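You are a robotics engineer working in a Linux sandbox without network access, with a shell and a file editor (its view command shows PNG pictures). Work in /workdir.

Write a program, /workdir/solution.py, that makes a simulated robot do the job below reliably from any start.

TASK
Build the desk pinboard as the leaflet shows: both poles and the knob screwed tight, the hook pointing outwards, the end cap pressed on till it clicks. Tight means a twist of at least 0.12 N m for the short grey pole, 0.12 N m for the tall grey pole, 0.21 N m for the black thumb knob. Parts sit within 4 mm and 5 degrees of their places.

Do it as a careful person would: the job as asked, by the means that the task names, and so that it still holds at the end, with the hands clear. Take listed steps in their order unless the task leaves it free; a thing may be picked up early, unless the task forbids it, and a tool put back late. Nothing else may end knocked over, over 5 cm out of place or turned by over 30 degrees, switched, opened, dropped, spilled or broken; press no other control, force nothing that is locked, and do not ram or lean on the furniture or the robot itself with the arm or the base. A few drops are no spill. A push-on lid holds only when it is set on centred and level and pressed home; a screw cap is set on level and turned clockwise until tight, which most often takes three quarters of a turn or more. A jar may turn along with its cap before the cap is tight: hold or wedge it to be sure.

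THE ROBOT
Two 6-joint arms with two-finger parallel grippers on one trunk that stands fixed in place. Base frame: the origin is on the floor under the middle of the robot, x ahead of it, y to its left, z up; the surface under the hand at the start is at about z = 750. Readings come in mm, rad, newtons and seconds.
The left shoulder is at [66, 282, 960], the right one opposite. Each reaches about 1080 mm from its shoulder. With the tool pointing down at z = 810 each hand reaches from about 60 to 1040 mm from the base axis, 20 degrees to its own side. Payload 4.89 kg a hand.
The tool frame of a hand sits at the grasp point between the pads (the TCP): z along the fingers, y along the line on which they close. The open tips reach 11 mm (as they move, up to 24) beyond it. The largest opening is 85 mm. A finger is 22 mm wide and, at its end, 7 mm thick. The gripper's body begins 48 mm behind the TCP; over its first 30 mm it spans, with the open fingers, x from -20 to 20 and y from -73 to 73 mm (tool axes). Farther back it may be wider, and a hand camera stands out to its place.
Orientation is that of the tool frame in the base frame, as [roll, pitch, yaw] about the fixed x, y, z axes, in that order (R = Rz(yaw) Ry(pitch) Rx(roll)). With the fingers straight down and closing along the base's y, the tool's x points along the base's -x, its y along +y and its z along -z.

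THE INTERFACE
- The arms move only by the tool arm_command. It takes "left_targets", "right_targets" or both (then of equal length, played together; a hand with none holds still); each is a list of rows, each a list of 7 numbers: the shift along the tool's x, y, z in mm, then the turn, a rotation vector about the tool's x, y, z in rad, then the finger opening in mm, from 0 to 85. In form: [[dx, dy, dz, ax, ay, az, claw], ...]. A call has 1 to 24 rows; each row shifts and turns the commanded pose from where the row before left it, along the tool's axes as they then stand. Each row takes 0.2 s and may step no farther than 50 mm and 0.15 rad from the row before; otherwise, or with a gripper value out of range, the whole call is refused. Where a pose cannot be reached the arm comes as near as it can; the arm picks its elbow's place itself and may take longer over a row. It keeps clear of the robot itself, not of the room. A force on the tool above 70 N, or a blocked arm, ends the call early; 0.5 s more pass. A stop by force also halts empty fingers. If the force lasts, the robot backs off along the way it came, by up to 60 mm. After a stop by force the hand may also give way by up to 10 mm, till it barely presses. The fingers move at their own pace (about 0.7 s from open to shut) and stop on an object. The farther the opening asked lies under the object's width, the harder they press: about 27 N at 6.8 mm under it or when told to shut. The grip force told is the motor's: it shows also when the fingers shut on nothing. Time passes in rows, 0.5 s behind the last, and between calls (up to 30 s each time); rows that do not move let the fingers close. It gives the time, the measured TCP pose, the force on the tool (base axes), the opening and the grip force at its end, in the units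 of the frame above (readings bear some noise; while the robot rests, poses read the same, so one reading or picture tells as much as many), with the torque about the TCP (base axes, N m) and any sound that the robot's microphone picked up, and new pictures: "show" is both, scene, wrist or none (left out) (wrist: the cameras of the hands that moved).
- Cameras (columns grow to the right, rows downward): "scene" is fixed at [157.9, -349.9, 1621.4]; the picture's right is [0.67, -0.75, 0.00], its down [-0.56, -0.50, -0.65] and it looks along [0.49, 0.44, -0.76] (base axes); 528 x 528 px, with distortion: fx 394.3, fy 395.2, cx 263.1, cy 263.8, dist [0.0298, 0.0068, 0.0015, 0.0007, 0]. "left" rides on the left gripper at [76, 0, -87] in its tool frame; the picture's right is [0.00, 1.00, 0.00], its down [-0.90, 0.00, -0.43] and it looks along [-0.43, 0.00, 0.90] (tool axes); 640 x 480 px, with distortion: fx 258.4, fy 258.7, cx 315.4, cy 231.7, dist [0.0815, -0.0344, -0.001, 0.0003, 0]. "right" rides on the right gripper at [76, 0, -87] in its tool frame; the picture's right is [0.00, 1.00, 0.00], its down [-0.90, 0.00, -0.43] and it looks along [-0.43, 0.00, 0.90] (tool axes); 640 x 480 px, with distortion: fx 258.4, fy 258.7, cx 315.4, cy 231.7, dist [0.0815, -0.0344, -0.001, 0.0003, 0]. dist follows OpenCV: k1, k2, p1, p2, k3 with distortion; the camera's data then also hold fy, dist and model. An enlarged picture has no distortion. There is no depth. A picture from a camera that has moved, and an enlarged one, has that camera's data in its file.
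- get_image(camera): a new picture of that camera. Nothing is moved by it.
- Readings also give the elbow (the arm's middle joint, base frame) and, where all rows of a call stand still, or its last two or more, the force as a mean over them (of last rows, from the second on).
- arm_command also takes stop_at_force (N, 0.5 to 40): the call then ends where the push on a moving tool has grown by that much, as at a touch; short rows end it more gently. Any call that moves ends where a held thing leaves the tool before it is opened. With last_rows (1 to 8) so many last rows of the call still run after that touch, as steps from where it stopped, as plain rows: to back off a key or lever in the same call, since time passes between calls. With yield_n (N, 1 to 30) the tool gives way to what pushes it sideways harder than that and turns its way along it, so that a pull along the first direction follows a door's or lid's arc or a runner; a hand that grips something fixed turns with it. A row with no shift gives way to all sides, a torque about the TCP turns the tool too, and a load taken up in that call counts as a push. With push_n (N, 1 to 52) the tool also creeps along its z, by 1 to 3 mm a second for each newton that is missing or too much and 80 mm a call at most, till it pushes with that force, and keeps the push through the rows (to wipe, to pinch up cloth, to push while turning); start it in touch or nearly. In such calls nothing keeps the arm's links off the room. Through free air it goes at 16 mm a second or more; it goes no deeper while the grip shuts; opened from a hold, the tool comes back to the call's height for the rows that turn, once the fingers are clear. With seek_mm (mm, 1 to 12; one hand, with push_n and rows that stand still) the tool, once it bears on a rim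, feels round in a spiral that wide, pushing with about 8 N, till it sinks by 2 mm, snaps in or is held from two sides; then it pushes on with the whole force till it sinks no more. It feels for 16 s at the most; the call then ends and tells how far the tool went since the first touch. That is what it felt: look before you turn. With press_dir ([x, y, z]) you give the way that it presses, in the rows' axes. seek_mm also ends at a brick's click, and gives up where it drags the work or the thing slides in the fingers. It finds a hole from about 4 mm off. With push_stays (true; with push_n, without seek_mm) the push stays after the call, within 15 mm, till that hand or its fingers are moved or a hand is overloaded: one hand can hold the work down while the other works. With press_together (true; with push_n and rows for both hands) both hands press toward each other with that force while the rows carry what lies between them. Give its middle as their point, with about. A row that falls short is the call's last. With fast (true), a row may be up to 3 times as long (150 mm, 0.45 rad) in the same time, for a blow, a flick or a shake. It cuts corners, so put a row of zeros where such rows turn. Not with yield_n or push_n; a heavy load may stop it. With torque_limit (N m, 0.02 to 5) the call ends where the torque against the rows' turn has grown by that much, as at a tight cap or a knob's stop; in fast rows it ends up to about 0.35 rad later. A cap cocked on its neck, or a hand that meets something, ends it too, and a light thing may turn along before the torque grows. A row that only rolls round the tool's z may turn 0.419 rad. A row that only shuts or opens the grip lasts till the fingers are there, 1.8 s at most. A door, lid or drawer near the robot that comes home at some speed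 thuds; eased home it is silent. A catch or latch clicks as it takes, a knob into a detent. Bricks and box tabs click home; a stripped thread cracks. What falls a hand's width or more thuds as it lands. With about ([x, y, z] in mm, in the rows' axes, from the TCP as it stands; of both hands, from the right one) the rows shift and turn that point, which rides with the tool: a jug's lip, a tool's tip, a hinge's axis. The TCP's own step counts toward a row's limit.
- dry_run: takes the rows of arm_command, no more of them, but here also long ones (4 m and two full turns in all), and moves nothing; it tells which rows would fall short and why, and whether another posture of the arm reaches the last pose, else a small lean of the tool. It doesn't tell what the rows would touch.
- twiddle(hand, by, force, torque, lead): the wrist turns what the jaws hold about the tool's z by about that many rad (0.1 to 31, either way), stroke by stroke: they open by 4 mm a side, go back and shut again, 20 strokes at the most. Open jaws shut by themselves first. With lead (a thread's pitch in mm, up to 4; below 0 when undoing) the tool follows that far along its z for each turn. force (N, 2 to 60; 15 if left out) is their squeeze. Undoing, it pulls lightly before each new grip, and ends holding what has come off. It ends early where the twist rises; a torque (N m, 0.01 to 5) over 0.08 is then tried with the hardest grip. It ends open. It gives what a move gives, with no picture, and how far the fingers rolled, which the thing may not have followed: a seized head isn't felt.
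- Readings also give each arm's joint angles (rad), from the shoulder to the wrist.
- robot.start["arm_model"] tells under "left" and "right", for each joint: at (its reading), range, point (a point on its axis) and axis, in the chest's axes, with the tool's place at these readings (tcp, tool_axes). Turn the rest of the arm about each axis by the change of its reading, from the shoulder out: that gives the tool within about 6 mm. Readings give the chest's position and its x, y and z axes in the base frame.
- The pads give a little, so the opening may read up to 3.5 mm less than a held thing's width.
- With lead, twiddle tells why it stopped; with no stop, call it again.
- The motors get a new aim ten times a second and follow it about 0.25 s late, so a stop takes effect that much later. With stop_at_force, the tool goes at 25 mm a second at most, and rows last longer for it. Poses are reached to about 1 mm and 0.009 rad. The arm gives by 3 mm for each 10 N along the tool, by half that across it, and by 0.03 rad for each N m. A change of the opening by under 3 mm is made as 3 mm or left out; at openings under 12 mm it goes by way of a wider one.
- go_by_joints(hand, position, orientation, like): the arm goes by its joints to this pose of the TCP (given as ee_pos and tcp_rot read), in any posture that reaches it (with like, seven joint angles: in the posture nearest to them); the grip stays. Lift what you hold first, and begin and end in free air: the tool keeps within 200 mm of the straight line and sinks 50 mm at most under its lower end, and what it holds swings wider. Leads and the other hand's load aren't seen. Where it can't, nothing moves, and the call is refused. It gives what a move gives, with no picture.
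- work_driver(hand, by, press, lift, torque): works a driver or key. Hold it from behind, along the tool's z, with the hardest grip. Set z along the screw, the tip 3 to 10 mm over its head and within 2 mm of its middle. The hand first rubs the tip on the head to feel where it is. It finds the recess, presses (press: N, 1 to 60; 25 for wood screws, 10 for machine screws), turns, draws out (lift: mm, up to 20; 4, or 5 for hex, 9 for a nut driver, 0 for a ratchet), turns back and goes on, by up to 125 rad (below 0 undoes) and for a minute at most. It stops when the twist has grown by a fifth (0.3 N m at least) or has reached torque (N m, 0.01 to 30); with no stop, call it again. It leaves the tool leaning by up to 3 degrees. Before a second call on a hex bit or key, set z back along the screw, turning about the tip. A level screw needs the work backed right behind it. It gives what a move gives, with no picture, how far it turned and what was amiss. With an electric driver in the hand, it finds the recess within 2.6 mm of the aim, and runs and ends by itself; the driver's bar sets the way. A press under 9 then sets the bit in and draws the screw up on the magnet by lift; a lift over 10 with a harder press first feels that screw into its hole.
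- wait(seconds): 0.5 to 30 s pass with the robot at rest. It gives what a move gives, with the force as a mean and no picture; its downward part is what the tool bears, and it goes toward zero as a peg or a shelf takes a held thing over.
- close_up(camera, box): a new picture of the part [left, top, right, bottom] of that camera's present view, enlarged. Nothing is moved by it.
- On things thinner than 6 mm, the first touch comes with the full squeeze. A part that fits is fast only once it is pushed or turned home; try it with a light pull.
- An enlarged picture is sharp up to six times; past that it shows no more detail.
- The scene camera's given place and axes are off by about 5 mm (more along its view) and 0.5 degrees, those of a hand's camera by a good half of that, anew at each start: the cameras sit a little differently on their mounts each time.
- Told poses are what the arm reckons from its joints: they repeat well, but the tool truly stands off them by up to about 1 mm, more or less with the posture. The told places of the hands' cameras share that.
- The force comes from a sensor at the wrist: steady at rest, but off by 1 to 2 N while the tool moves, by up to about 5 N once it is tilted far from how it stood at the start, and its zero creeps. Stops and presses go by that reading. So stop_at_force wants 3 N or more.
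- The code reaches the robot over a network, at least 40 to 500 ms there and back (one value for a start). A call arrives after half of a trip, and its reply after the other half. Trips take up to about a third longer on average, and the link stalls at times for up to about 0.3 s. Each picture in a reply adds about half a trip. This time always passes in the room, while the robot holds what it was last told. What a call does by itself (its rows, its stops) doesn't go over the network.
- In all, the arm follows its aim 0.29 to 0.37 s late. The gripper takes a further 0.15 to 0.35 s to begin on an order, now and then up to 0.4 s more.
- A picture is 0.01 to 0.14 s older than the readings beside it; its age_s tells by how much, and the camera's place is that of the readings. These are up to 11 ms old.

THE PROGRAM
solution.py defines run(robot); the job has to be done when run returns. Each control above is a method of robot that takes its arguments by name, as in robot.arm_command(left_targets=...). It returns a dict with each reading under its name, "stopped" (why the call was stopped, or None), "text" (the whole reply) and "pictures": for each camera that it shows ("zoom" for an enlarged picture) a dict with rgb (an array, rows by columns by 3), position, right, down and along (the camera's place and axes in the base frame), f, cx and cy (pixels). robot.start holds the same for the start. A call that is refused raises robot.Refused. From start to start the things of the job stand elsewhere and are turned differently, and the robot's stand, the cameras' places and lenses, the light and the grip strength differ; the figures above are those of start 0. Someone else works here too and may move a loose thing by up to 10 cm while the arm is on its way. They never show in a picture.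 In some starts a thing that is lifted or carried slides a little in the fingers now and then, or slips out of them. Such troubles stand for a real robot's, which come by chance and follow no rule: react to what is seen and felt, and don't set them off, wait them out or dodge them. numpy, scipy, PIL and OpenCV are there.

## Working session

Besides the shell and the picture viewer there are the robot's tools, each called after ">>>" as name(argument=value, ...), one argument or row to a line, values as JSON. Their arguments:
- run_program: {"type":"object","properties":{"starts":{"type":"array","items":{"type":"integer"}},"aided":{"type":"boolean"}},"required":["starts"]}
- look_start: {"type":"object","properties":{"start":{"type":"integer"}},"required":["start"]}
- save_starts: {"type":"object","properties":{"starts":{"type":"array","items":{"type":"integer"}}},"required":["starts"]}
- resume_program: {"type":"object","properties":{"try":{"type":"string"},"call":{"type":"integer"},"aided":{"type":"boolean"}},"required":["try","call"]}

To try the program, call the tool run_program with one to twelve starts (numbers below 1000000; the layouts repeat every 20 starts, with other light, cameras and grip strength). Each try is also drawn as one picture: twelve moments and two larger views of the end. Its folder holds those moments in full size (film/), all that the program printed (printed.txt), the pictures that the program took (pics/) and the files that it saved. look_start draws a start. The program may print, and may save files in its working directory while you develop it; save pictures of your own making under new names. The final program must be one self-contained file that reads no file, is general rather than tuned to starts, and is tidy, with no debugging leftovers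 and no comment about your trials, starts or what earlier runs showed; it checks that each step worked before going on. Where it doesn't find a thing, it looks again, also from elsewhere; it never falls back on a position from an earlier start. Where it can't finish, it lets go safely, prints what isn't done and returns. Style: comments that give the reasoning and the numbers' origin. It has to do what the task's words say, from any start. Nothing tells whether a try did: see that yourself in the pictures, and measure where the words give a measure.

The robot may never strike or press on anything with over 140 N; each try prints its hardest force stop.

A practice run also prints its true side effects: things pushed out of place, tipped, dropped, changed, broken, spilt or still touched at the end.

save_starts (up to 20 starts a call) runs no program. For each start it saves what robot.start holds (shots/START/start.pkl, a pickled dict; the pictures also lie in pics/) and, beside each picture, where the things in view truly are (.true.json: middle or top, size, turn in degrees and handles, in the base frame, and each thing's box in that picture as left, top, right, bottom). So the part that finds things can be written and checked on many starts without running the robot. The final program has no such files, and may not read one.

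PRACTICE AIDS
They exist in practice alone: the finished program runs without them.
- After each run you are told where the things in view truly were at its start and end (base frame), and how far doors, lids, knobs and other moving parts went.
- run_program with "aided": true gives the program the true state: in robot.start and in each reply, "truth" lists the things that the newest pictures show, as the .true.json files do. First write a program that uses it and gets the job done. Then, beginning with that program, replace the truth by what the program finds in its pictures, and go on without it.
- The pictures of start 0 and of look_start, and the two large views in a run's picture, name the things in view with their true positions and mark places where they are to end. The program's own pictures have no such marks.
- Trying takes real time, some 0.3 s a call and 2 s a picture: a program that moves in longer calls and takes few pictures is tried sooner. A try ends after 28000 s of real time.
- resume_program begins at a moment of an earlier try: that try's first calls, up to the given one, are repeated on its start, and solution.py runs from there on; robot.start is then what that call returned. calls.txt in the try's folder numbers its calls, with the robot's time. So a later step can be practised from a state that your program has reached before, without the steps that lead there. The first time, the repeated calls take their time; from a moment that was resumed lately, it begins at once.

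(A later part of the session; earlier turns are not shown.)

```bash
cd /workdir && cat src/55_desk.py src/58_survey.py
```

```text
# ======================================================================================
# The desk as the robot knows it, and moving about over it
# ======================================================================================

SEEN = 0.5   # a thing's edges find a support of 0.6 to 1 at its place, under 0.45 elsewhere


def placed(parts):
    """The parts' solids in the pinboard's frame."""
    return [moved(solid, part.place[:3, 3]) for part in parts for solid in part.solids]


class Desk:
    def __init__(self, robot):
        self.robot = robot
        self.arms = [Arm(robot, "left"), Arm(robot, "right")]
        self.base, self.parts = Thing("base", BASE), kit()
        self.block, self.rest = Thing("pole block", POLE_BLOCK, 2), Thing("panel rest", PANEL_REST, 2)
        self.things = [self.base, *self.parts, self.block, self.rest, *bystanders()]
        self.top, self.walls = None, []
        self.hues = {}    # the desk's, for each hand's camera
        self.built = []   # the parts that are on the pinboard

    def bodies(self, *without):
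        for arm in self.arms:
            if arm.part:
                arm.part.pose = arm.pose @ arm.in_hand
        return [thing.body for thing in self.things if thing.pose is not None and thing not in without]

    def obstacles(self, arm, *without):
        other = self.other(arm)
        return self.bodies(arm.part, *without) + self.walls + other.bodies(other.aim, 10)

    def other(self, arm):
        return self.arms[arm is self.arms[0]]

    def to_do(self):
        return [part for part in self.parts if part not in self.built]

    def goal(self, part):
        return self.base.pose @ part.place

    def on_board(self, part):
        """Whether the part is on its stud or pole, however far down."""
        off = inverse(self.goal(part)) @ part.pose
        return np.linalg.norm(off[:2, 3]) < 4 and off[2, 2] > 0.98 and -4 < off[2, 3] < part.over

    def move_board(self, pose):
        for part in self.built:
            part.pose = pose @ inverse(self.base.pose) @ part.pose
        self.base.pose = pose

    # ---- moving ----

    def way(self, arm, start, goal):
        return clear_way(arm, start, goal, arm.opening, self.obstacles(arm), arm.load())

    def go(self, arm, goal):
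        if np.linalg.norm((goal - arm.aim)[:3] * [50, 50, 50, 1]) < 3:
            return
        stops = self.way(arm, arm.aim, goal)
        stopped = "no way is clear" if stops is None else arm.follow(
            way_through(arm, stops, 25 if arm.part else 40) + [goal])
        arm.check_hold()
        if stopped:
            arm.refused.append(goal)
            raise Setback(f"the {arm.hand} arm did not get there: {stopped}")

    def park(self, arm):
        self.go(arm, arm.home)
        if not arm.part and arm.opening < 85:
            arm.grip(85)   # open fingers leave the camera most room

    def park_both(self):
        """One arm may stand in the other's way home, and then goes first."""
        for arm in sorted(self.arms, key=lambda arm: self.way(arm, arm.aim, arm.home) is None):
            self.park(arm)

    def travel(self, arm, goal, opening=None):
        """Go there with the other arm out of the way, and with the fingers no wider than need be."""
        self.park(self.other(arm))
        if opening is not None and opening < arm.opening:
            arm.grip(opening)
        self.go(arm, goal)
        if opening is not None and opening > arm.opening:
            arm.grip(opening)

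    def withdraw(self, arm):
        """Take a hand up, till it and what it holds are out from among the things."""
        for step in range(20):
            room = clearance(arm, arm.aim, arm.opening, self.obstacles(arm), 20.0, arm.load())
            higher = (raised if arm.part or step > 3 else backed)(arm.aim, 15)
            if room[:-1].min() >= 20 or not arm.reaches(higher) or arm.move(higher, 5, stop_at_force=20):
                break
        arm.touching = False

    # ---- measuring ----

    def view(self, arm, points):
        return arm.look(points).behind(self.other(arm).bodies(self.other(arm).pose))

    def fit(self, solids, guess, views, subjects, *spreads, about=None):
        """Fit the subjects' solids to views in which all other things may hide something.

        Of several spreads, a later and wider one has to do clearly better to be believed.
        """
        views = [view.behind(self.bodies(*subjects)) for view in views]
        fits = [fit(solids, guess, views, spread, about) for spread in spreads]
        return max(enumerate(fits), key=lambda pair: pair[1].support - 0.05 * pair[0])[1]

    def board(self):
        """The pinboard as far as it is built, as one thing. The hook is left out, since it droops."""
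        board = Thing("board", BASE + placed(part for part in self.built if part.solids is not HOOK))
        board.pose = self.base.pose
        return board

    def fit_board(self, part, views, rims):
        """Where the views show the board, exactly so at the rims that the part goes over.

        All that is built makes sure that no edge is taken for another. But the parts have up
        to 1 mm of play, so the last word goes to those that the rims belong to.
        """
        about = frame(rims.mean(0))
        everything = [self.base] + [other for other in self.built if other.solids is not HOOK]
        rough = self.fit(self.board().solids, self.base.pose, views, everything,
                         (5, 5, 3, 0.004, 0.004, 0.02), about=about)
        if rough.support < 0.45:
            raise Setback("the base is not where it was")
        poles = [other for other in self.built if other.solids in POLES]
        carriers, solids = (([self.parts[0]], placed(self.parts[:1])) if part.solids is CUP
                            else ([self.base] + poles, BASE + placed(poles)))
        back = self.base.pose @ inverse(rough.pose)
        exact = self.fit(solids, self.base.pose, [view.moved(back) for view in views], carriers,
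                         (1.2, 1.2, 0.6, 0.001, 0.001, 0.005), about=about)
        # Seen end-on, edges hardly tell the board's distance, which the arm knows to 2.5 mm.
        pose, middle = inverse(back) @ exact.pose, rims.mean(0)
        ray = unit(middle - views[0].eye)
        farther = (apply(pose @ inverse(self.base.pose), middle) - middle) @ ray
        return shifted(pose, ray * (np.clip(farther, -2.5, 2.5) - farther))

    def measure(self, arm, thing, guess, *spreads):
        view = self.view(arm, apply(guess, thing.hull.skin(40)))
        return self.fit(thing.solids, guess, [view], [thing], *spreads)

    def measure_loose(self, arm, part):
        """Look whether a loose part is still where it was, and exactly where."""
        lean = 0.03 if part.solids in POLES + (PANEL,) else 0
        spread = (6, 6, 1, lean, lean, 0.04 * part.yaw_shows(part.pose))
        view = self.view(arm, apply(part.pose, part.hull.skin(40)))
        # The ledge's long edges also fit if it has been moved lengthwise, with a support of about 0.6.
        guesses = [part.pose @ frame((x, 0, 0)) for x in (range(-108, 109, 12) if part.solids is LEDGE else [0])]
        found = max((self.fit(part.solids, guess, [view], [part], spread, about=frame(apply(guess, part.middle)))
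                     for guess in guesses), key=lambda found: (found.support - 0.6) * found.count)
        if found.support < SEEN:
            part.astray = True
            raise Setback(f"the {part.name} is no longer where it was")
        part.pose = found.pose

    def sunk(self, part, pose):
        """Whether other things fill a good share of the room that the part would take at this pose."""
        points = apply(pose, np.vstack(list(inner_points(part).values())))
        inside = [solid.distance(apply(inverse(at), points)) < 0
                  for at, solids in self.bodies(part, self.block, self.rest) + self.walls for solid in solids]
        return np.any(inside, 0).mean() > 0.15

    def make_out(self, part, views):
        """How a part lies that is within about 12 mm of its pose, from close views."""
        x, y, z = part.size
        spread = np.array([12, 12, 12, *np.minimum(16 / np.array([max(y, z), max(x, z), max(x, y)]), 0.27)])
        spread[5] *= not part.round

        def fitted(pose, share):
            return self.fit(part.solids, pose, views, [part], share * spread, about=pose @ frame(part.middle))

        poses = part.lookalikes(part.pose)
        for share in (1, 0.4, 0.2):   # the best guesses get further rounds
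            fits = sorted((fitted(pose, share) for pose in poses), key=lambda found: -found.evidence)
            poses = [found.pose for found in fits[:4]]
        if part.mouth is None:
            return fits[0]
        views = [view.behind(self.bodies(part) + self.walls) for view in views]
        ends = [fits[0], fitted(part.upended(poses[0]), 0.25)]   # where neither shows its mouth, the edges decide
        return max(ends, key=lambda found: max(mouth_seen(part, found.pose, views), -0.1))


# ======================================================================================
# Looking over the whole desk: at the start, and whenever something is not as expected
# ======================================================================================

class Survey:
    """Finds things in a set of views, the large ones first, and updates their poses.

    Colours propose a few places for a thing; its edges decide among them and give its pose.
    What is not found keeps its pose, since it may only be hidden.
    """

    def __init__(self, desk, views, things):
        self.desk, self.views, self.scan = desk, views, Scan(views, desk.top, desk.hues)
        self.found = []
        held = [arm.part for arm in desk.arms]
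        loose = [thing for thing in things if thing not in [desk.rest, *desk.built, *held] and not thing.astray]
        for thing in sorted(loose, key=Thing.bulk, reverse=True):
            if thing is desk.base:
                self.find_board()
            elif self.find(thing, [thing]) and thing.solids is PANEL:
                desk.rest.pose = thing.pose @ inverse(IN_HOLDER)

    def find_board(self):
        desk = self.desk
        board = desk.board()
        if self.find(board, [desk.base, *desk.built]):
            desk.move_board(board.pose)
        for part in desk.built:
            if part.solids is HOOK:   # it is not in the board's model, and as black as the knob
                self.scan.explain(part)

    def find(self, thing, subjects):
        found = None if thing.pose is None else self.refine(thing, thing.pose, subjects)
        pose = found.pose if found and found.support > SEEN + 0.1 else self.search(thing, subjects)
        if pose is not None:
            thing.pose = pose
            self.scan.explain(thing)
            self.found += subjects
        return pose is not None

    def search(self, thing, subjects):
        """The best pose for a thing that is not plainly where it was; None if there is none."""
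        judge, block = self.scan.desk_judge(thing), self.desk.block
        guesses = [] if thing.pose is None else [thing.pose]
        if thing.solids in POLES and block.pose is not None:
            guesses += [block.pose @ frame((x, 0, 0)) @ IN_HOLDER for x in (-32, 32)]
        proposed = [pose for rest in thing.rests for pose in self.scan.candidates(thing, judge, rest)]
        if len(thing.spins) == 1 and thing.solids is not LEAFLET:
            proposed += [thing.reversed(pose) for pose in proposed]

        def colour(pose):
            return judge(pose[None], ring_points(thing, raised(pose, -TABLE)))[0]

        best = (0, None)
        for guess in guesses + sorted(filter(lambda pose: colour(pose) > 0.08, proposed), key=colour, reverse=True):
            if colour(guess) + 1 < best[0]:
                continue
            found = self.refine(thing, guess, subjects)
            if found.support > SEEN and found.support + colour(found.pose) > best[0]:
                best = (found.support + colour(found.pose), found.pose)
        return best[1]

    def leads(self, part):
        """Where to look closely for a part that is not plainly to be seen, the likeliest place first."""
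        desk = self.desk
        leads = [part.pose] if part.pose is not None and desk.on_board(part) else []
        leads += [self.search(part, [part]), *self.scan.leads(part), desk.goal(part)]
        for lead in filter(lambda pose: pose is not None, leads):
            # The colours don't show the gap under a part that lies on something.
            clear = (raised(lead, rise) for rise in range(0, 25, 3) if not desk.sunk(part, raised(lead, rise)))
            yield from islice(clear, 1)

    def refine(self, thing, guess, subjects):
        along = 70 if thing.solids is LEAFLET else 10   # a leaflet's colours hardly tell where it ends
        about = frame(apply(guess, thing.middle), turn(z=math.atan2(guess[1, 2], guess[0, 2])))
        return self.desk.fit(thing.solids, guess, self.views, subjects,
                             (10, along, 0, 0, 0, 0 if thing.round else 0.06), about=about)


# Ways to fly over the desk: how far short of its back edge, how far shifted to the right, how turned.
FLIGHTS = ((290, 0, 0), (400, 110, 0.6), (220, -110, -0.6))


class Surveyor:
    """Takes the hands' cameras over the desk."""

    def __init__(self, desk):
        self.desk = desk
        self.calibrated = False
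        self.scan = None   # the latest

    def find_desk(self):
        """Find the desk's top and the walls, from high up and near the robot."""
        desk, room = self.desk, Box((300, 1200), (-950, 950), (TABLE, TABLE))
        for arm in desk.arms:
            arm.lift(1220 - arm.aim[2, 3], 45)
            arm.move(frame((540, 240 * arm.side, 1220), DOWN), 45)
        views = [desk.view(arm, room.skin(300)) for arm in desk.arms]
        # The task says that the desk lies under the hands at the start.
        scan = Scan(views, room, {}, Box((600, 850), (-600, 550), (TABLE, TABLE)))
        desk.top, desk.hues = scan.desk_top(), {tints.view.hand: tints.hue for tints in scan.tints}
        desk.top.low[1] -= 100   # to the right it runs on, out of sight
        # The desk stands in a corner: walls rise about 20 mm behind its back and its left edge.
        back, left, far = *(desk.top.high[:2] + 15), 3000
        desk.walls = [(np.eye(4), [Box(*spans)]) for spans in (
            ((desk.top.low[0] - 30, far), (-far, far), (0, TABLE)),
            ((back, far), (-far, far), (0, far)), ((0, far), (left, far), (0, far)))]

    def fly_over(self, arms, flight):
        """Views from these hands, 450 mm over the desk."""
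        desk, views = self.desk, []
        back, left = desk.top.high[:2]
        near, aside, yaw = flight
        desk.park_both()
        for arm in arms:
            first, second = (230, 480) if arm.side > 0 else (730, 980)
            stations = [(near, first), (near - 200, first), (near - 200, second), (near, second)]
            stations += [(near, 1230)] * (arm.side < 0)
            for x, y in [(back - dx, left - dy - aside) for dx, dy in stations]:
                pose = pulled_in(arm, frame((x, y, 1200), turn(z=yaw) @ DOWN))
                if clearance(arm, pose, 85, desk.obstacles(arm), 25.0).min() >= 25:
                    desk.go(arm, pose)
                    strip = Box((desk.top.low[0], back), (y - 300, y + 300), (TABLE, TABLE))
                    views.append(desk.view(arm, strip.skin(300)))
            desk.park(arm)
        return views

    def survey(self, wanted):
        """Bring all poses up to date; look again from elsewhere till the wanted things are found."""
        views = []
        for flight in FLIGHTS:
            views = views[-9:] + self.fly_over([arm for arm in self.desk.arms if not arm.part], flight)
            survey = Survey(self.desk, views, self.desk.things)
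            missing = [thing for thing in wanted if thing not in survey.found]
            if self.desk.base not in missing:
                doubtful = [part for part in missing if part.astray or flight is FLIGHTS[-1]]
                traced = [part for part in doubtful if self.examine(part, survey.leads(part))]
                wanted = missing = [part for part in missing if part not in traced]
            self.scan = survey.scan
            self.scan.tints.clear()   # they are large, and only the map of the bare desk is needed again
            if not missing:
                return
        raise Setback("not found: " + ", ".join(thing.name for thing in missing))

    def examine(self, part, leads):
        """Look closely at one lead after the other, till the part is made out; returns whether it is."""
        desk, best = self.desk, Fit(None, SEEN, 0)
        part.astray = True
        for part.pose in leads:
            found = self.look_closely(part)
            if found and found.support > SEEN and found.evidence > best.evidence and not desk.sunk(part, found.pose):
                best = found
            if best.support > SEEN + 0.15:
                break
        part.pose = best.pose
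        if part.pose is None:
            return False
        if part.solids in (SPACER, PANEL):
            part.pose = max([part.pose, part.upended(part.pose)], key=lambda pose: pose[2, 2])
        for rest in part.rests:
            if part.pose[2, 2] > 0.99 and abs(part.pose[2, 3] - TABLE - rest[2, 3]) < 3:
                part.pose, part.astray = frame((*part.pose[:2, 3], TABLE), turn(z=heading(part.pose))) @ rest, False
        return True

    def look_closely(self, part):
        """What a free hand's camera makes of a part at about its pose; None if neither gets there."""
        desk, middle = self.desk, apply(part.pose, part.middle)
        for arm in sorted(desk.arms, key=lambda arm: -arm.side * middle[1]):
            if not arm.part:
                with suppress(Setback):
                    desk.park(desk.other(arm))
                    return desk.make_out(part, Witness(desk, arm, part, middle[None]).portraits())
        return None

    def calibrate(self):
        """Calibrate both cameras on the ledge, which is large, bright and sharp-edged."""
        desk, ledge = self.desk, self.desk.parts[0]
        # Till then the cameras disagree by some mm, so each looks for the ledge on its own.
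        if not any(Survey(desk, self.fly_over([arm], flight), [ledge]).found
                   for flight, arm in product(FLIGHTS, desk.arms)):
            raise Setback("the ledge is not found")
        for arm in desk.arms:
            views = []
            for yaw, aside in ((0, 0), (-1.48, 0), (1.48, 0), (0, 100 * arm.side)):
                x, y, _ = apply(ledge.pose, ledge.middle)
                desk.travel(arm, frame((x, y + aside, 1060), turn(z=yaw) @ DOWN))
                views.append(arm.look(apply(ledge.pose, ledge.hull.skin(300)), 20))
            mount, pose, error = calibrate(LEDGE, ledge.pose, views, arm.mount)
            if not error < 1:
                raise Setback(f"the {arm.hand} camera's views of the ledge do not agree")
            arm.mount, ledge.pose = mount, pose
        self.calibrated = True

    def free_spots(self, part, turns):
        """For eight places: the part's poses there, of those with these turns, that leave 15 mm of
        bare desk round it. Roomy places come first, near the part and not near a wall."""
        scan = self.scan
        cells = np.indices(scan.bare.shape).reshape(2, -1).T
        places = np.c_[scan.low[:2] + VOXEL * cells, np.full(len(cells), TABLE)]
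        bare = (scan.bare > 0.5) & ~hidden(places, 1e6 * UP, self.desk.bodies(part)).reshape(scan.bare.shape)
        room = VOXEL * cv2.distanceTransform(np.uint8(bare), cv2.DIST_L2, 5)
        worth = (np.minimum(room.ravel(), 80) - 0.1 * np.linalg.norm(places - part.pose[:3, 3], axis=1)
                 + 0.2 * np.minimum(self.desk.top.high[:2] - places[:, :2], (150, 250)).sum(1))
        places, points = places[np.argsort(-worth)], skin(part.solids, 12)
        for _ in range(8):
            poses = [part.centred(places[0], axes) for axes in turns]
            yield [raised(pose, TABLE - part.lowest(pose)) for pose in poses
                   if room[scan.cells(apply(pose, points))[:2]].min() > 15]
            places = places[np.linalg.norm(places - places[0], axis=1) > 60]
```

```bash
cd /workdir && cat src/70_build.py
```

```text
# ======================================================================================
# The job
# ======================================================================================

# The holes have 0.6 to 1 mm of play. Where three tries at the measured place fail, the
# next ones go round it.
PECKS = [(0, 0)] * 3 + [(radius * math.cos(2.4 * k), radius * math.sin(2.4 * k))
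                        for k, radius in enumerate(np.linspace(0.6, 1.6, 5))]

ATTEMPTS = 6    # at each step
LEEWAY = 10.0   # when a part is put down, a leaning pad may reach the desk this much before it

# The fingers come down on a part with 11 mm to spare on each side; at a price, with less.
SPARE = ((0, 22), (3, 9))

Choice = namedtuple("Choice", "arm width opening grip pose goal")


class Job(Desk):
    def __init__(self, robot):
        super().__init__(robot)
        self.surveyor = Surveyor(self)
        self.taken_from = None    # where the part in hand lay
        self.keep_hold = False    # whether it stays in hand after a setback, for one more try

    # ---- taking a part ----

    def best_grip(self, part, goals, bodies):
        """The arm, the grip, the part's turn and the goal that suit both ends of its way."""
        choices, starts = {}, [part.pose @ spin for spin in part.spins]

        def cost(option):
            arm, width, opening, grip = option
            points = apply(grip, hand_balls(round(width) + 4)[0])
            if min(solid.distance(points).min() for solid in part.solids) < 0.5:
                return math.inf
            put, end = handiest(arm, part, goals, grip, part.over, width + 12, bodies[arm])
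            if end is None:
                return math.inf
            take, pose = handiest(arm, part, starts, grip, HOVER, opening, bodies[arm])
            if pose is not None and part.solids is PANEL and not part.fallen():
                put += min(Fork(self, arm, part, end).cost(grip), 5)
            choices[id(option)] = Choice(*option, pose, end)
            return take + put

        options = [(price + extra, (arm, width, min(width + spare, 85), grip))
                   for (price, width, grip), arm, (extra, spare) in product(part.grips(), self.arms, SPARE)]
        return choices.get(id(cheapest(options, cost)[1]))

    def choose(self, part, goals=None):
        """The best grip for which the ways to the part and on to one of the goals (its place on
        the board, if left out) are clear; None if none is."""
        goals = part.fitting(self.goal(part)) if goals is None else goals
        bodies = {arm: self.obstacles(arm, part) for arm in self.arms}
        for _ in range(6):
            choice = self.best_grip(part, goals, bodies)
            if choice is None:
                return None
            arm, width, opening, grip, pose, end = choice
            first, last = raised(pose @ grip, HOVER), raised(end @ grip, part.over)
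            load = apply(inverse(grip), skin(part.solids, 12))
            if not clear_way(arm, arm.home, backed(pose @ grip, HOVER), opening, bodies[arm]):
                arm.refused.append(first)
            elif not clear_way(arm, first, last, width, bodies[arm], load):
                arm.refused += [first, last]
            else:
                return choice
        return None

    def take(self, part, goals=None):
        """Grip a part so that it can be brought to one of the goals, and lift it."""
        for _ in range(4):
            choice = self.choose(part, goals)
            if choice is None:
                raise Setback(f"no grip on the {part.name} is in reach and clear of the room")
            arm, width, opening, grip, part.pose, _ = choice
            self.travel(arm, backed(part.pose @ grip, HOVER), opening)
            self.measure_loose(arm, part)
            if np.linalg.norm((part.pose - choice.pose)[:3] * [30, 30, 30, 1]) < 7:
                break
        else:
            raise Setback(f"the {part.name} does not stay where it was seen")
        self.close_round(arm, part.pose @ grip, width, part)
        if part.solids is LEDGE:   # if it was moved since the last look, it may still lie between the fingers
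            self.measure_loose(arm, part)
        # Closing has drawn the part to the middle between the pads.
        arm.part, arm.in_hand, arm.held = part, inverse(arm.pose) @ part.pose, arm.width
        arm.in_hand[1, 3] = inverse(grip)[1, 3]
        self.taken_from, self.keep_hold = part.pose, goals is None
        if part.astray or self.on_board(part):   # it may catch on something
            self.withdraw(arm)
        else:
            arm.lift(HOVER, 12)
        arm.check_hold()
        return arm

    def close_round(self, arm, pose, width, part):
        """Feel the way down to this pose and shut the fingers, which have to stop at this width."""
        opening = arm.opening
        arm.move(backed(pose, HOVER - 10))
        if arm.move(pose, 5, stop_at_force=6):
            if np.linalg.norm((arm.aim - pose)[:3, 3]) > 3:
                raise Setback(f"the fingers met something on their way to the {part.name}")
            arm.move(backed(arm.aim, 1))
        arm.grip(0)
        if not (0.6 * width if part.solids is PANEL else width - 4) < arm.width < width + 4:   # felt gives
            arm.grip(opening)
            raise Setback(f"the fingers did not close on the {part.name}")

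    def bring(self, arm, goals, height):
        """Carry the held part over the goal that suits the arm best, and return that goal."""
        part, grip = arm.part, inverse(arm.in_hand)
        _, goal = handiest(arm, part, goals, grip, height, arm.width + 12, self.obstacles(arm))
        if goal is None:
            raise Setback(f"the {part.name} cannot be brought there as it is held")
        self.travel(arm, raised(goal @ grip, height))
        return goal

    def let_go(self, arm):
        arm.check_hold()
        part, arm.part = arm.part, None
        part.pose = arm.pose @ arm.in_hand
        arm.grip(arm.width + (20 if part.solids is PANEL else 12))   # felt springs back

    def put_down(self, arm, spots):
        self.bring(arm, spots, HOVER)
        arm.feel_down(HOVER + LEEWAY + 3)
        self.let_go(arm)
        self.withdraw(arm)
        self.park(arm)

    def put_back(self):
        for arm in self.arms:
            if arm.part:
                self.put_down(arm, [raised(self.taken_from, LEEWAY)])

    # ---- getting parts to where they can be gripped well ----

    def relocate(self, part, turns, helps):
        """Move a part to open ground, turned in one of these ways, if helps() would hold then;
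        and look how it has come to rest. Returns whether it was moved."""
        here = part.pose
        for spots in self.surveyor.free_spots(part, turns):
            choice = self.choose(part, [raised(spot, LEEWAY) for spot in spots]) if spots else None
            if choice is None:
                continue
            part.pose = raised(choice.goal, -LEEWAY)
            helpful, part.pose = helps(), here
            if helpful:
                goals = part.fitting(choice.goal)
                self.put_down(self.take(part, goals), goals)
                if not self.surveyor.examine(part, [raised(part.pose, TABLE - part.lowest(part.pose))]):
                    raise Setback(f"the {part.name} is not where it was put down")
                return True
        return False

    def draw_out(self, part):
        """Draw a part that lies too close to something toward the open, under the fingertips.
        A round one rolls, and would get out from under them if they went farther than 20 mm."""
        points = apply(part.pose, skin(part.solids, 8))
        brink = Box((0, self.top.low[0]), (-3000, 3000), (0, 3000))
        bodies = self.bodies(part) + self.walls[1:] + [(np.eye(4), [brink])]
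        way = min((20 * turn(z=yaw)[:, 0] for yaw in ALL_ROUND),
                  key=lambda way: ((100 - gaps(points + way, np.zeros(len(points)), bodies, 100)) ** 4).sum())
        arm = self.fingertips_on(part, part.pose)
        arm.lift(-2)   # about 5 N
        arm.move(shifted(arm.aim, way), 2, stop_at_force=12)
        arm.lift(10, 5)
        self.clear_hands()
        if not self.surveyor.examine(part, [shifted(part.pose, share * way) for share in (0.6, 1.5)]):
            raise Setback(f"the {part.name} has rolled away")

    def stand_up(self, part):
        """Set a fallen part upright on open ground. A pole would not stand safely, so it goes
        to the board as it lies. Where the hand cannot lean far enough for that, the part is
        first laid with its top toward the robot."""
        is_pole, upright = part.solids in POLES, [turn(z=yaw) for yaw in ALL_ROUND[::2]]
        spins = ALL_ROUND[::2] if part.round else (-math.pi / 2, math.pi / 2)
        lying = [turn(z=yaw) @ turn(y=-math.pi / 2) @ turn(z=spin) for yaw in (0, -0.7, 0.7) for spin in spins]

        def can_go_on():
            here = [frame((*part.pose[:2, 3], TABLE + LEEWAY), axes) for axes in upright]
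            return self.choose(part, None if is_pole or not part.fallen() else here)

        for _ in range(6):
            if not part.fallen() or is_pole and can_go_on():
                return
            if not (self.choose(part, [raised(part.pose, LEEWAY)])
                    and any(self.relocate(part, turns, can_go_on) for turns in [upright, lying][is_pole:])):
                self.draw_out(part)
        raise Setback(f"the {part.name} cannot be stood up")

    def hemmed_in(self):
        """The parts that could not be fitted when their turn comes, with the earlier ones in the way."""
        poses, result = [part.pose for part in self.parts], []
        for part in self.to_do():
            if self.choose(part) is None:
                result.append(part)
            part.pose = self.goal(part)
        for part, pose in zip(self.parts, poses):
            part.pose = pose
        return result

    def make_room(self):
        """Move such parts to open ground while that can still be done."""
        for part in self.to_do():
            self.stand_up(part)
        hemmed_in = self.hemmed_in()
        for part in hemmed_in:
            self.relocate(part, [pose[:3, :3] for pose in part.fitting(part.pose)],
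                          lambda: set(self.hemmed_in()) <= set(hemmed_in) - {part})

    # ---- putting a part on ----

    def put_on(self, arm):
        """Bring the held part down on its place as far as it goes by itself, and let go."""
        part = arm.part
        goal = self.bring(arm, part.fitting(self.goal(part)), part.over)
        for peck in PECKS:
            witness = Witness(self, self.other(arm), part, part.rims(goal), arm.bodies(goal @ inverse(arm.in_hand), 10))
            self.line_up(arm, shifted(goal, (*peck, 0)), witness)
            arm.touching = True
            if part.solids is PANEL:
                return Fork(self, arm, part, goal).lower()
            free = arm.weigh()
            if self.pass_rim(arm, goal, free):
                return self.lower(arm, goal, free)
            witness.arm.refused += witness.lookouts   # the next try is watched from elsewhere
            arm.touching = False
            arm.lift(part.over - arm.height(goal), 5)
            arm.check_hold()
        raise Setback(f"the {part.name} does not find its way over the rim")

    def line_up(self, arm, goal, witness):
        """Bring the held part's hole over its rim, and the part square to its place.

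        The arm rounds its turns to 0.009 rad, which is 1.7 mm at the tall pole's foot. So
        the last correction is a mere shift, taken from pictures made after the last turn.
        """
        part = arm.part
        square = np.clip(1.5 / part.size.max(), 0.007, 0.02)
        for last in (False, False, False, True):
            # A part that slides does so down the pads, or turns between them.
            rounds = [[raised(arm.pose @ frame(axes=turn(y=swing)) @ arm.in_hand, -drop) for drop in (0, 14, 28)]
                      for swing in (0, -0.22, 0.22)]
            seen = witness.sight(rounds, (10, 4, 12, 0.02, 0.12, 0 if part.round else 0.03), arm.pose)
            arm.in_hand = inverse(arm.pose) @ seen
            askew = np.linalg.norm(rotvec(seen[:3, :3].T @ goal[:3, :3])[:3 - part.round])
            if askew < (0.06 if last else square) and arm.height(goal) > part.over - 5:
                break
            if last:
                raise Setback(f"the {part.name} does not stay put in the fingers")
            sag = part.lowest(raised(goal, part.over)) - part.lowest(seen)
            if sag > 10:   # it may hang beside the rim, and must not be swung against it
                arm.lift(sag, 5)
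            arm.move(raised(goal, part.over) @ inverse(arm.in_hand), 5)
            arm.check_hold()
        miss = apply(goal, part.gates[0].point) - apply(seen, part.gates[0].point)
        arm.move(frame(arm.pose[:3, 3] + miss * [1, 1, 0], arm.aim[:3, :3]), 5)
        arm.check_hold()

    def pass_rim(self, arm, goal, free):
        """Feel the way past the rim in small steps; False if the part lands on it."""
        height = arm.part.gates[0].height
        if arm.feel_down(arm.height(goal) - height):
            return False
        while arm.height(goal) > height - 4:
            arm.follow([raised(arm.aim, -1.5)])
            force, torque = arm.weigh() - free
            if force[2] > 3 or np.linalg.norm(torque[:2]) > 0.25:
                return False
        return True

    def lower(self, arm, goal, free):
        """Go on down to the seat. Where the part rubs, give way: 0.15 mm to the newton."""
        axes, before = arm.aim[:3, :3], math.inf
        while arm.feel_down(arm.height(goal) + 2) and arm.part.proud + 1.5 < arm.height(goal) < before - 0.7:
            arm.check_hold()
            before = arm.height(goal)
            arm.move(frame(arm.aim[:3, 3] + 2 * UP, axes))   # each stop leaves the hand a little turned
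            arm.move(shifted(arm.aim, 0.15 * (arm.weigh() - free)[0] * [1, 1, 0]))
        self.let_go(arm)

    # ---- making it fast ----

    def clear_hands(self):
        for arm in self.arms:
            self.withdraw(arm)
        self.park_both()

    def come_over(self, part, poses, grips, opening):
        """Bring a hand over the part, for the handiest of these poses and grips; returns all three."""
        self.clear_hands()
        options = []
        for arm, (price, grip) in product(self.arms, grips):
            cost, pose = handiest(arm, part, poses, grip, HOVER, opening, self.obstacles(arm, part))
            if pose is not None:
                options.append((price + cost, arm, pose, grip))
        if not options:
            raise Setback(f"no hand gets down on the {part.name}")
        _, arm, pose, grip = min(options, key=lambda option: option[0])
        self.travel(arm, raised(pose @ grip, HOVER), opening)
        return arm, pose, grip

    def regrip(self, part):
        """Grip a pole or the knob on its stud, along the stud's axis."""
        hold, poses = part.holds[0], part.fitting(raised(self.goal(part), part.proud / 2))
        arm, pose, grip = self.come_over(part, poses, [(0, grip_pose(hold, 0))], hold.width + 22)
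        found = self.measure(arm, part, pose, (3, 3, 3, 0.05, 0.05, 0))
        if found.support < 0.45:
            raise Setback(f"the {part.name} is not on its stud")
        self.close_round(arm, shifted(pose, (found.pose - pose)[:3, 3]) @ grip, hold.width, part)
        return arm

    def screw(self, arm, part):
        """Turn the part till it takes half as much again as the task asks for, twice in a row."""
        tight = 0
        for _ in range(8):
            reply = self.robot.twiddle(hand=arm.hand, by=31, force=15, torque=1.5 * part.twist, lead=1)
            arm.read(reply)
            arm.aim, arm.opening = arm.pose, arm.width
            stopped = reply["stopped"] or ""
            tight = tight + 1 if "rose to the torque" in stopped or "turns too hard" in stopped else 0
            if tight == 2 or stopped and not tight:
                break
        arm.grip(part.holds[0].width + 14)
        if tight < 2:
            raise Setback(f"the {part.name} does not come tight")

    def fingertips_on(self, part, pose):
        """Touch the middle of the top of a part, which has about this pose, with shut fingers."""
        points = apply(pose, skin(part.solids, 4))
        top = points[points[:, 2] > points[:, 2].max() - 2].mean(0)
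        poses = [frame(top, turn(z=heading(pose) + yaw)) for yaw in ALL_ROUND[::3 if part.round else 9]]
        grips = [(2 * abs(lean) + off / 3, grip_pose(Hold(off, 0, 1, 0, 0), lean))
                 for lean, off in product(LEANS, (0, 6))]
        arm, _, _ = self.come_over(part, poses, grips, 0)
        arm.touching = True
        arm.lift(20 - HOVER)
        if not arm.feel_down(32 + part.proud, 2):
            raise Setback(f"the {part.name} is not felt at its place")
        return arm

    def click(self, part):
        """Press the cap harder and harder till it is heard to snap home."""
        arm = self.fingertips_on(part, raised(self.goal(part), part.proud / 2))
        for push in (20, 35, 50):
            arm.follow([arm.aim] * 10, push_n=push, press_dir=[*map(float, -arm.aim[2, :3])])
            if self.snapped():
                break
        arm.lift(5 + 0.55 * push, 5)   # the push has taken the robot's aim 0.5 mm deeper for each newton
        arm.aim = arm.pose
        if not self.snapped():
            raise Setback("the end cap does not click")

    def snapped(self):
        return any(arm.snapped for arm in self.arms)

    def inspect(self, part):
        """Measure the part on the board. The task allows 4 mm and 5 degrees; what is screwed or
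        pressed home has to be down to within 2.5 mm. A doubt is checked by the other camera."""
        goal = self.goal(part)
        for arm in sorted(self.arms, key=lambda arm: -arm.side * goal[1, 3]):
            self.clear_hands()
            part.pose = goal
            with suppress(Setback):
                witness = Witness(self, arm, part, part.rims(raised(goal, 5 - part.gates[0].height)))
                part.pose = witness.sight([[goal]], (4, 4, 15, 0.06, 0.06, 0 if part.round else 0.15))
                off = inverse(goal) @ part.pose
                # The hook droops by up to 7 degrees in its play, till the cap holds it down.
                turns = np.degrees(rotvec(off[:3, :3])) * [1, 0.5 if part.solids is HOOK else 1, 1]
                if (np.linalg.norm(off[:3, 3]) < 3.5 and off[2, 3] < (2.5 if part.proud else 3.5)
                        and np.linalg.norm(turns) < 4.5):
                    return arm
        raise Setback(f"the {part.name} does not sit at its place")

    def fit_on(self, part):
        """Do what is left to do for this part."""
        arm = next((arm for arm in self.arms if arm.part), None)
        if arm is None and self.loose(part):
            for arm in self.arms:
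                arm.snapped = False
            self.stand_up(part)
            arm = self.take(part)
        coaxial = False
        if arm:
            self.put_on(arm)
            off = arm.in_hand @ grip_pose(part.holds[0], 0)
            coaxial = off[2, 2] > 0.9997 and np.linalg.norm(arm.in_hand[:2, 3]) < 2 and abs(off[2, 3]) < 8
        if part.twist:
            self.screw(arm if coaxial else self.regrip(part), part)
        elif part.solids is CAP:
            self.click(part)
        elif part.solids is PANEL:   # friction may have kept it from sinking all the way
            self.fingertips_on(part, self.goal(part))
        witness = self.inspect(part)
        self.built.append(part)
        if part.twist:   # screwing may turn the whole board a little
            board = self.board()
            view = self.view(witness, apply(board.pose, board.hull.skin(40)))
            found = self.fit(board.solids, board.pose, [view], [self.base] + self.built, (3, 3, 0, 0, 0, 0.01))
            if found.support > SEEN:
                self.move_board(found.pose)
        self.park(witness)

    def aim_hook(self, hook):
        """The hook can swing round its pole even under the cap, so it gets the last look. If it is
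        off by half of what the task allows, the fingers close on its arm where that ought to be."""
        with suppress(Setback):
            self.inspect(hook)
            if abs(heading(inverse(self.goal(hook)) @ hook.pose)) < math.radians(2.5):
                return
        grips = [(abs(lean), grip_pose(Hold(-50, 0, 0, 12.6, side), lean))
                 for lean, side in product(LEANS, (0, math.pi))]
        arm, pose, grip = self.come_over(hook, [self.goal(hook)], grips, 70)
        self.close_round(arm, pose @ grip, 12.6, hook)
        arm.grip(40)
        self.inspect(hook)

    def loose(self, part):
        """Whether the part has to be taken: it is not on the board, or hangs too high to be made fast."""
        if not self.on_board(part):
            return True
        height = (part.pose - self.goal(part))[2, 3]
        return height > part.proud + 3 and part.solids is not PANEL or not part.round and abs(
            math.sin(heading(part.pose) - heading(self.base.pose))) > 0.07

    # ---- when a step fails ----

    def recover(self):
        """Bring both hands out and home, and find out how things stand now."""
        for arm in self.arms:
            arm.weigh()
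            arm.aim = arm.pose
            if arm.part and abs(arm.width - arm.held) > 2:
                self.find_in_hand(arm)
            elif not arm.part and arm.width > arm.opening + 1:
                arm.grip(arm.width + 12)
            self.withdraw(arm)
        if not self.surveyor.calibrated:
            return
        if not self.keep_hold:
            self.put_back()
        self.keep_hold = False
        at_rest = [part for part in self.to_do() if part not in [arm.part for arm in self.arms]]
        for part in at_rest:   # one that was let go on the board may hang anyhow, or have dropped off
            part.astray |= part.pose is not None and self.on_board(part)
        self.surveyor.survey([self.base] + [part for part in at_rest if part.astray or part is self.to_do()[0]])

    def find_in_hand(self, arm):
        """The fingers have closed further: the part is gone, or they have caught it higher up."""
        part = arm.part
        part.astray = True
        if arm.width > 3:
            pose = arm.pose @ arm.in_hand
            view = self.view(arm, apply(raised(pose, -20), part.hull.skin(40)))
            found = max((self.fit(part.solids, raised(pose, -drop), [view], [part], (6, 3, 6, 0.05, 0.15, 0),
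                                  about=arm.pose) for drop in range(0, 51, 10)), key=lambda found: found.support)
            if found.support > 0.45:
                arm.in_hand, arm.held = inverse(arm.pose) @ found.pose, arm.width
                return
            arm.feel_down(arm.aim[2, 3] - TABLE - 30)
            arm.grip(arm.width + 12)
        arm.part = part.pose = None

    def persist(self, step, *arguments):
        """Try a step till it works, with a look at how things stand after each setback."""
        for attempt in range(ATTEMPTS):
            try:
                if attempt:
                    self.recover()
                return step(*arguments)
            except (Setback, self.robot.Refused) as trouble:
                print(f"Setback: {trouble}")
                if attempt == ATTEMPTS - 1:
                    raise

    def prepare(self):
        if self.top is None:
            self.surveyor.find_desk()
        if not self.surveyor.calibrated:
            self.surveyor.calibrate()
        self.surveyor.survey([self.base] + self.parts)

    def build(self):
        self.persist(self.prepare)
        for part in self.parts:
            if part.solids in (LEDGE, PANEL):
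                self.persist(self.make_room)
            self.persist(self.fit_on, part)
        self.persist(self.aim_hook, next(part for part in self.parts if part.solids is HOOK))

    def finish(self):
        """Put back what a hand still holds, and take both hands clear."""
        for arm in self.arms:
            with suppress(Setback, self.robot.Refused):
                self.withdraw(arm)
                self.put_back()
            with suppress(Setback, self.robot.Refused):
                if arm.part:
                    arm.feel_down(arm.aim[2, 3] - TABLE)
                    self.let_go(arm)
                    self.withdraw(arm)
                self.park(arm)


def run(robot):
    job = Job(robot)
    try:
        job.build()
        print("The pinboard is built.")
    except (Setback, robot.Refused) as trouble:
        missing = ", ".join(part.name for part in job.to_do()) or "the hook's aim"
        print(f"Giving up, as {trouble}. Not done: {missing}.")
    finally:
        job.finish()
```

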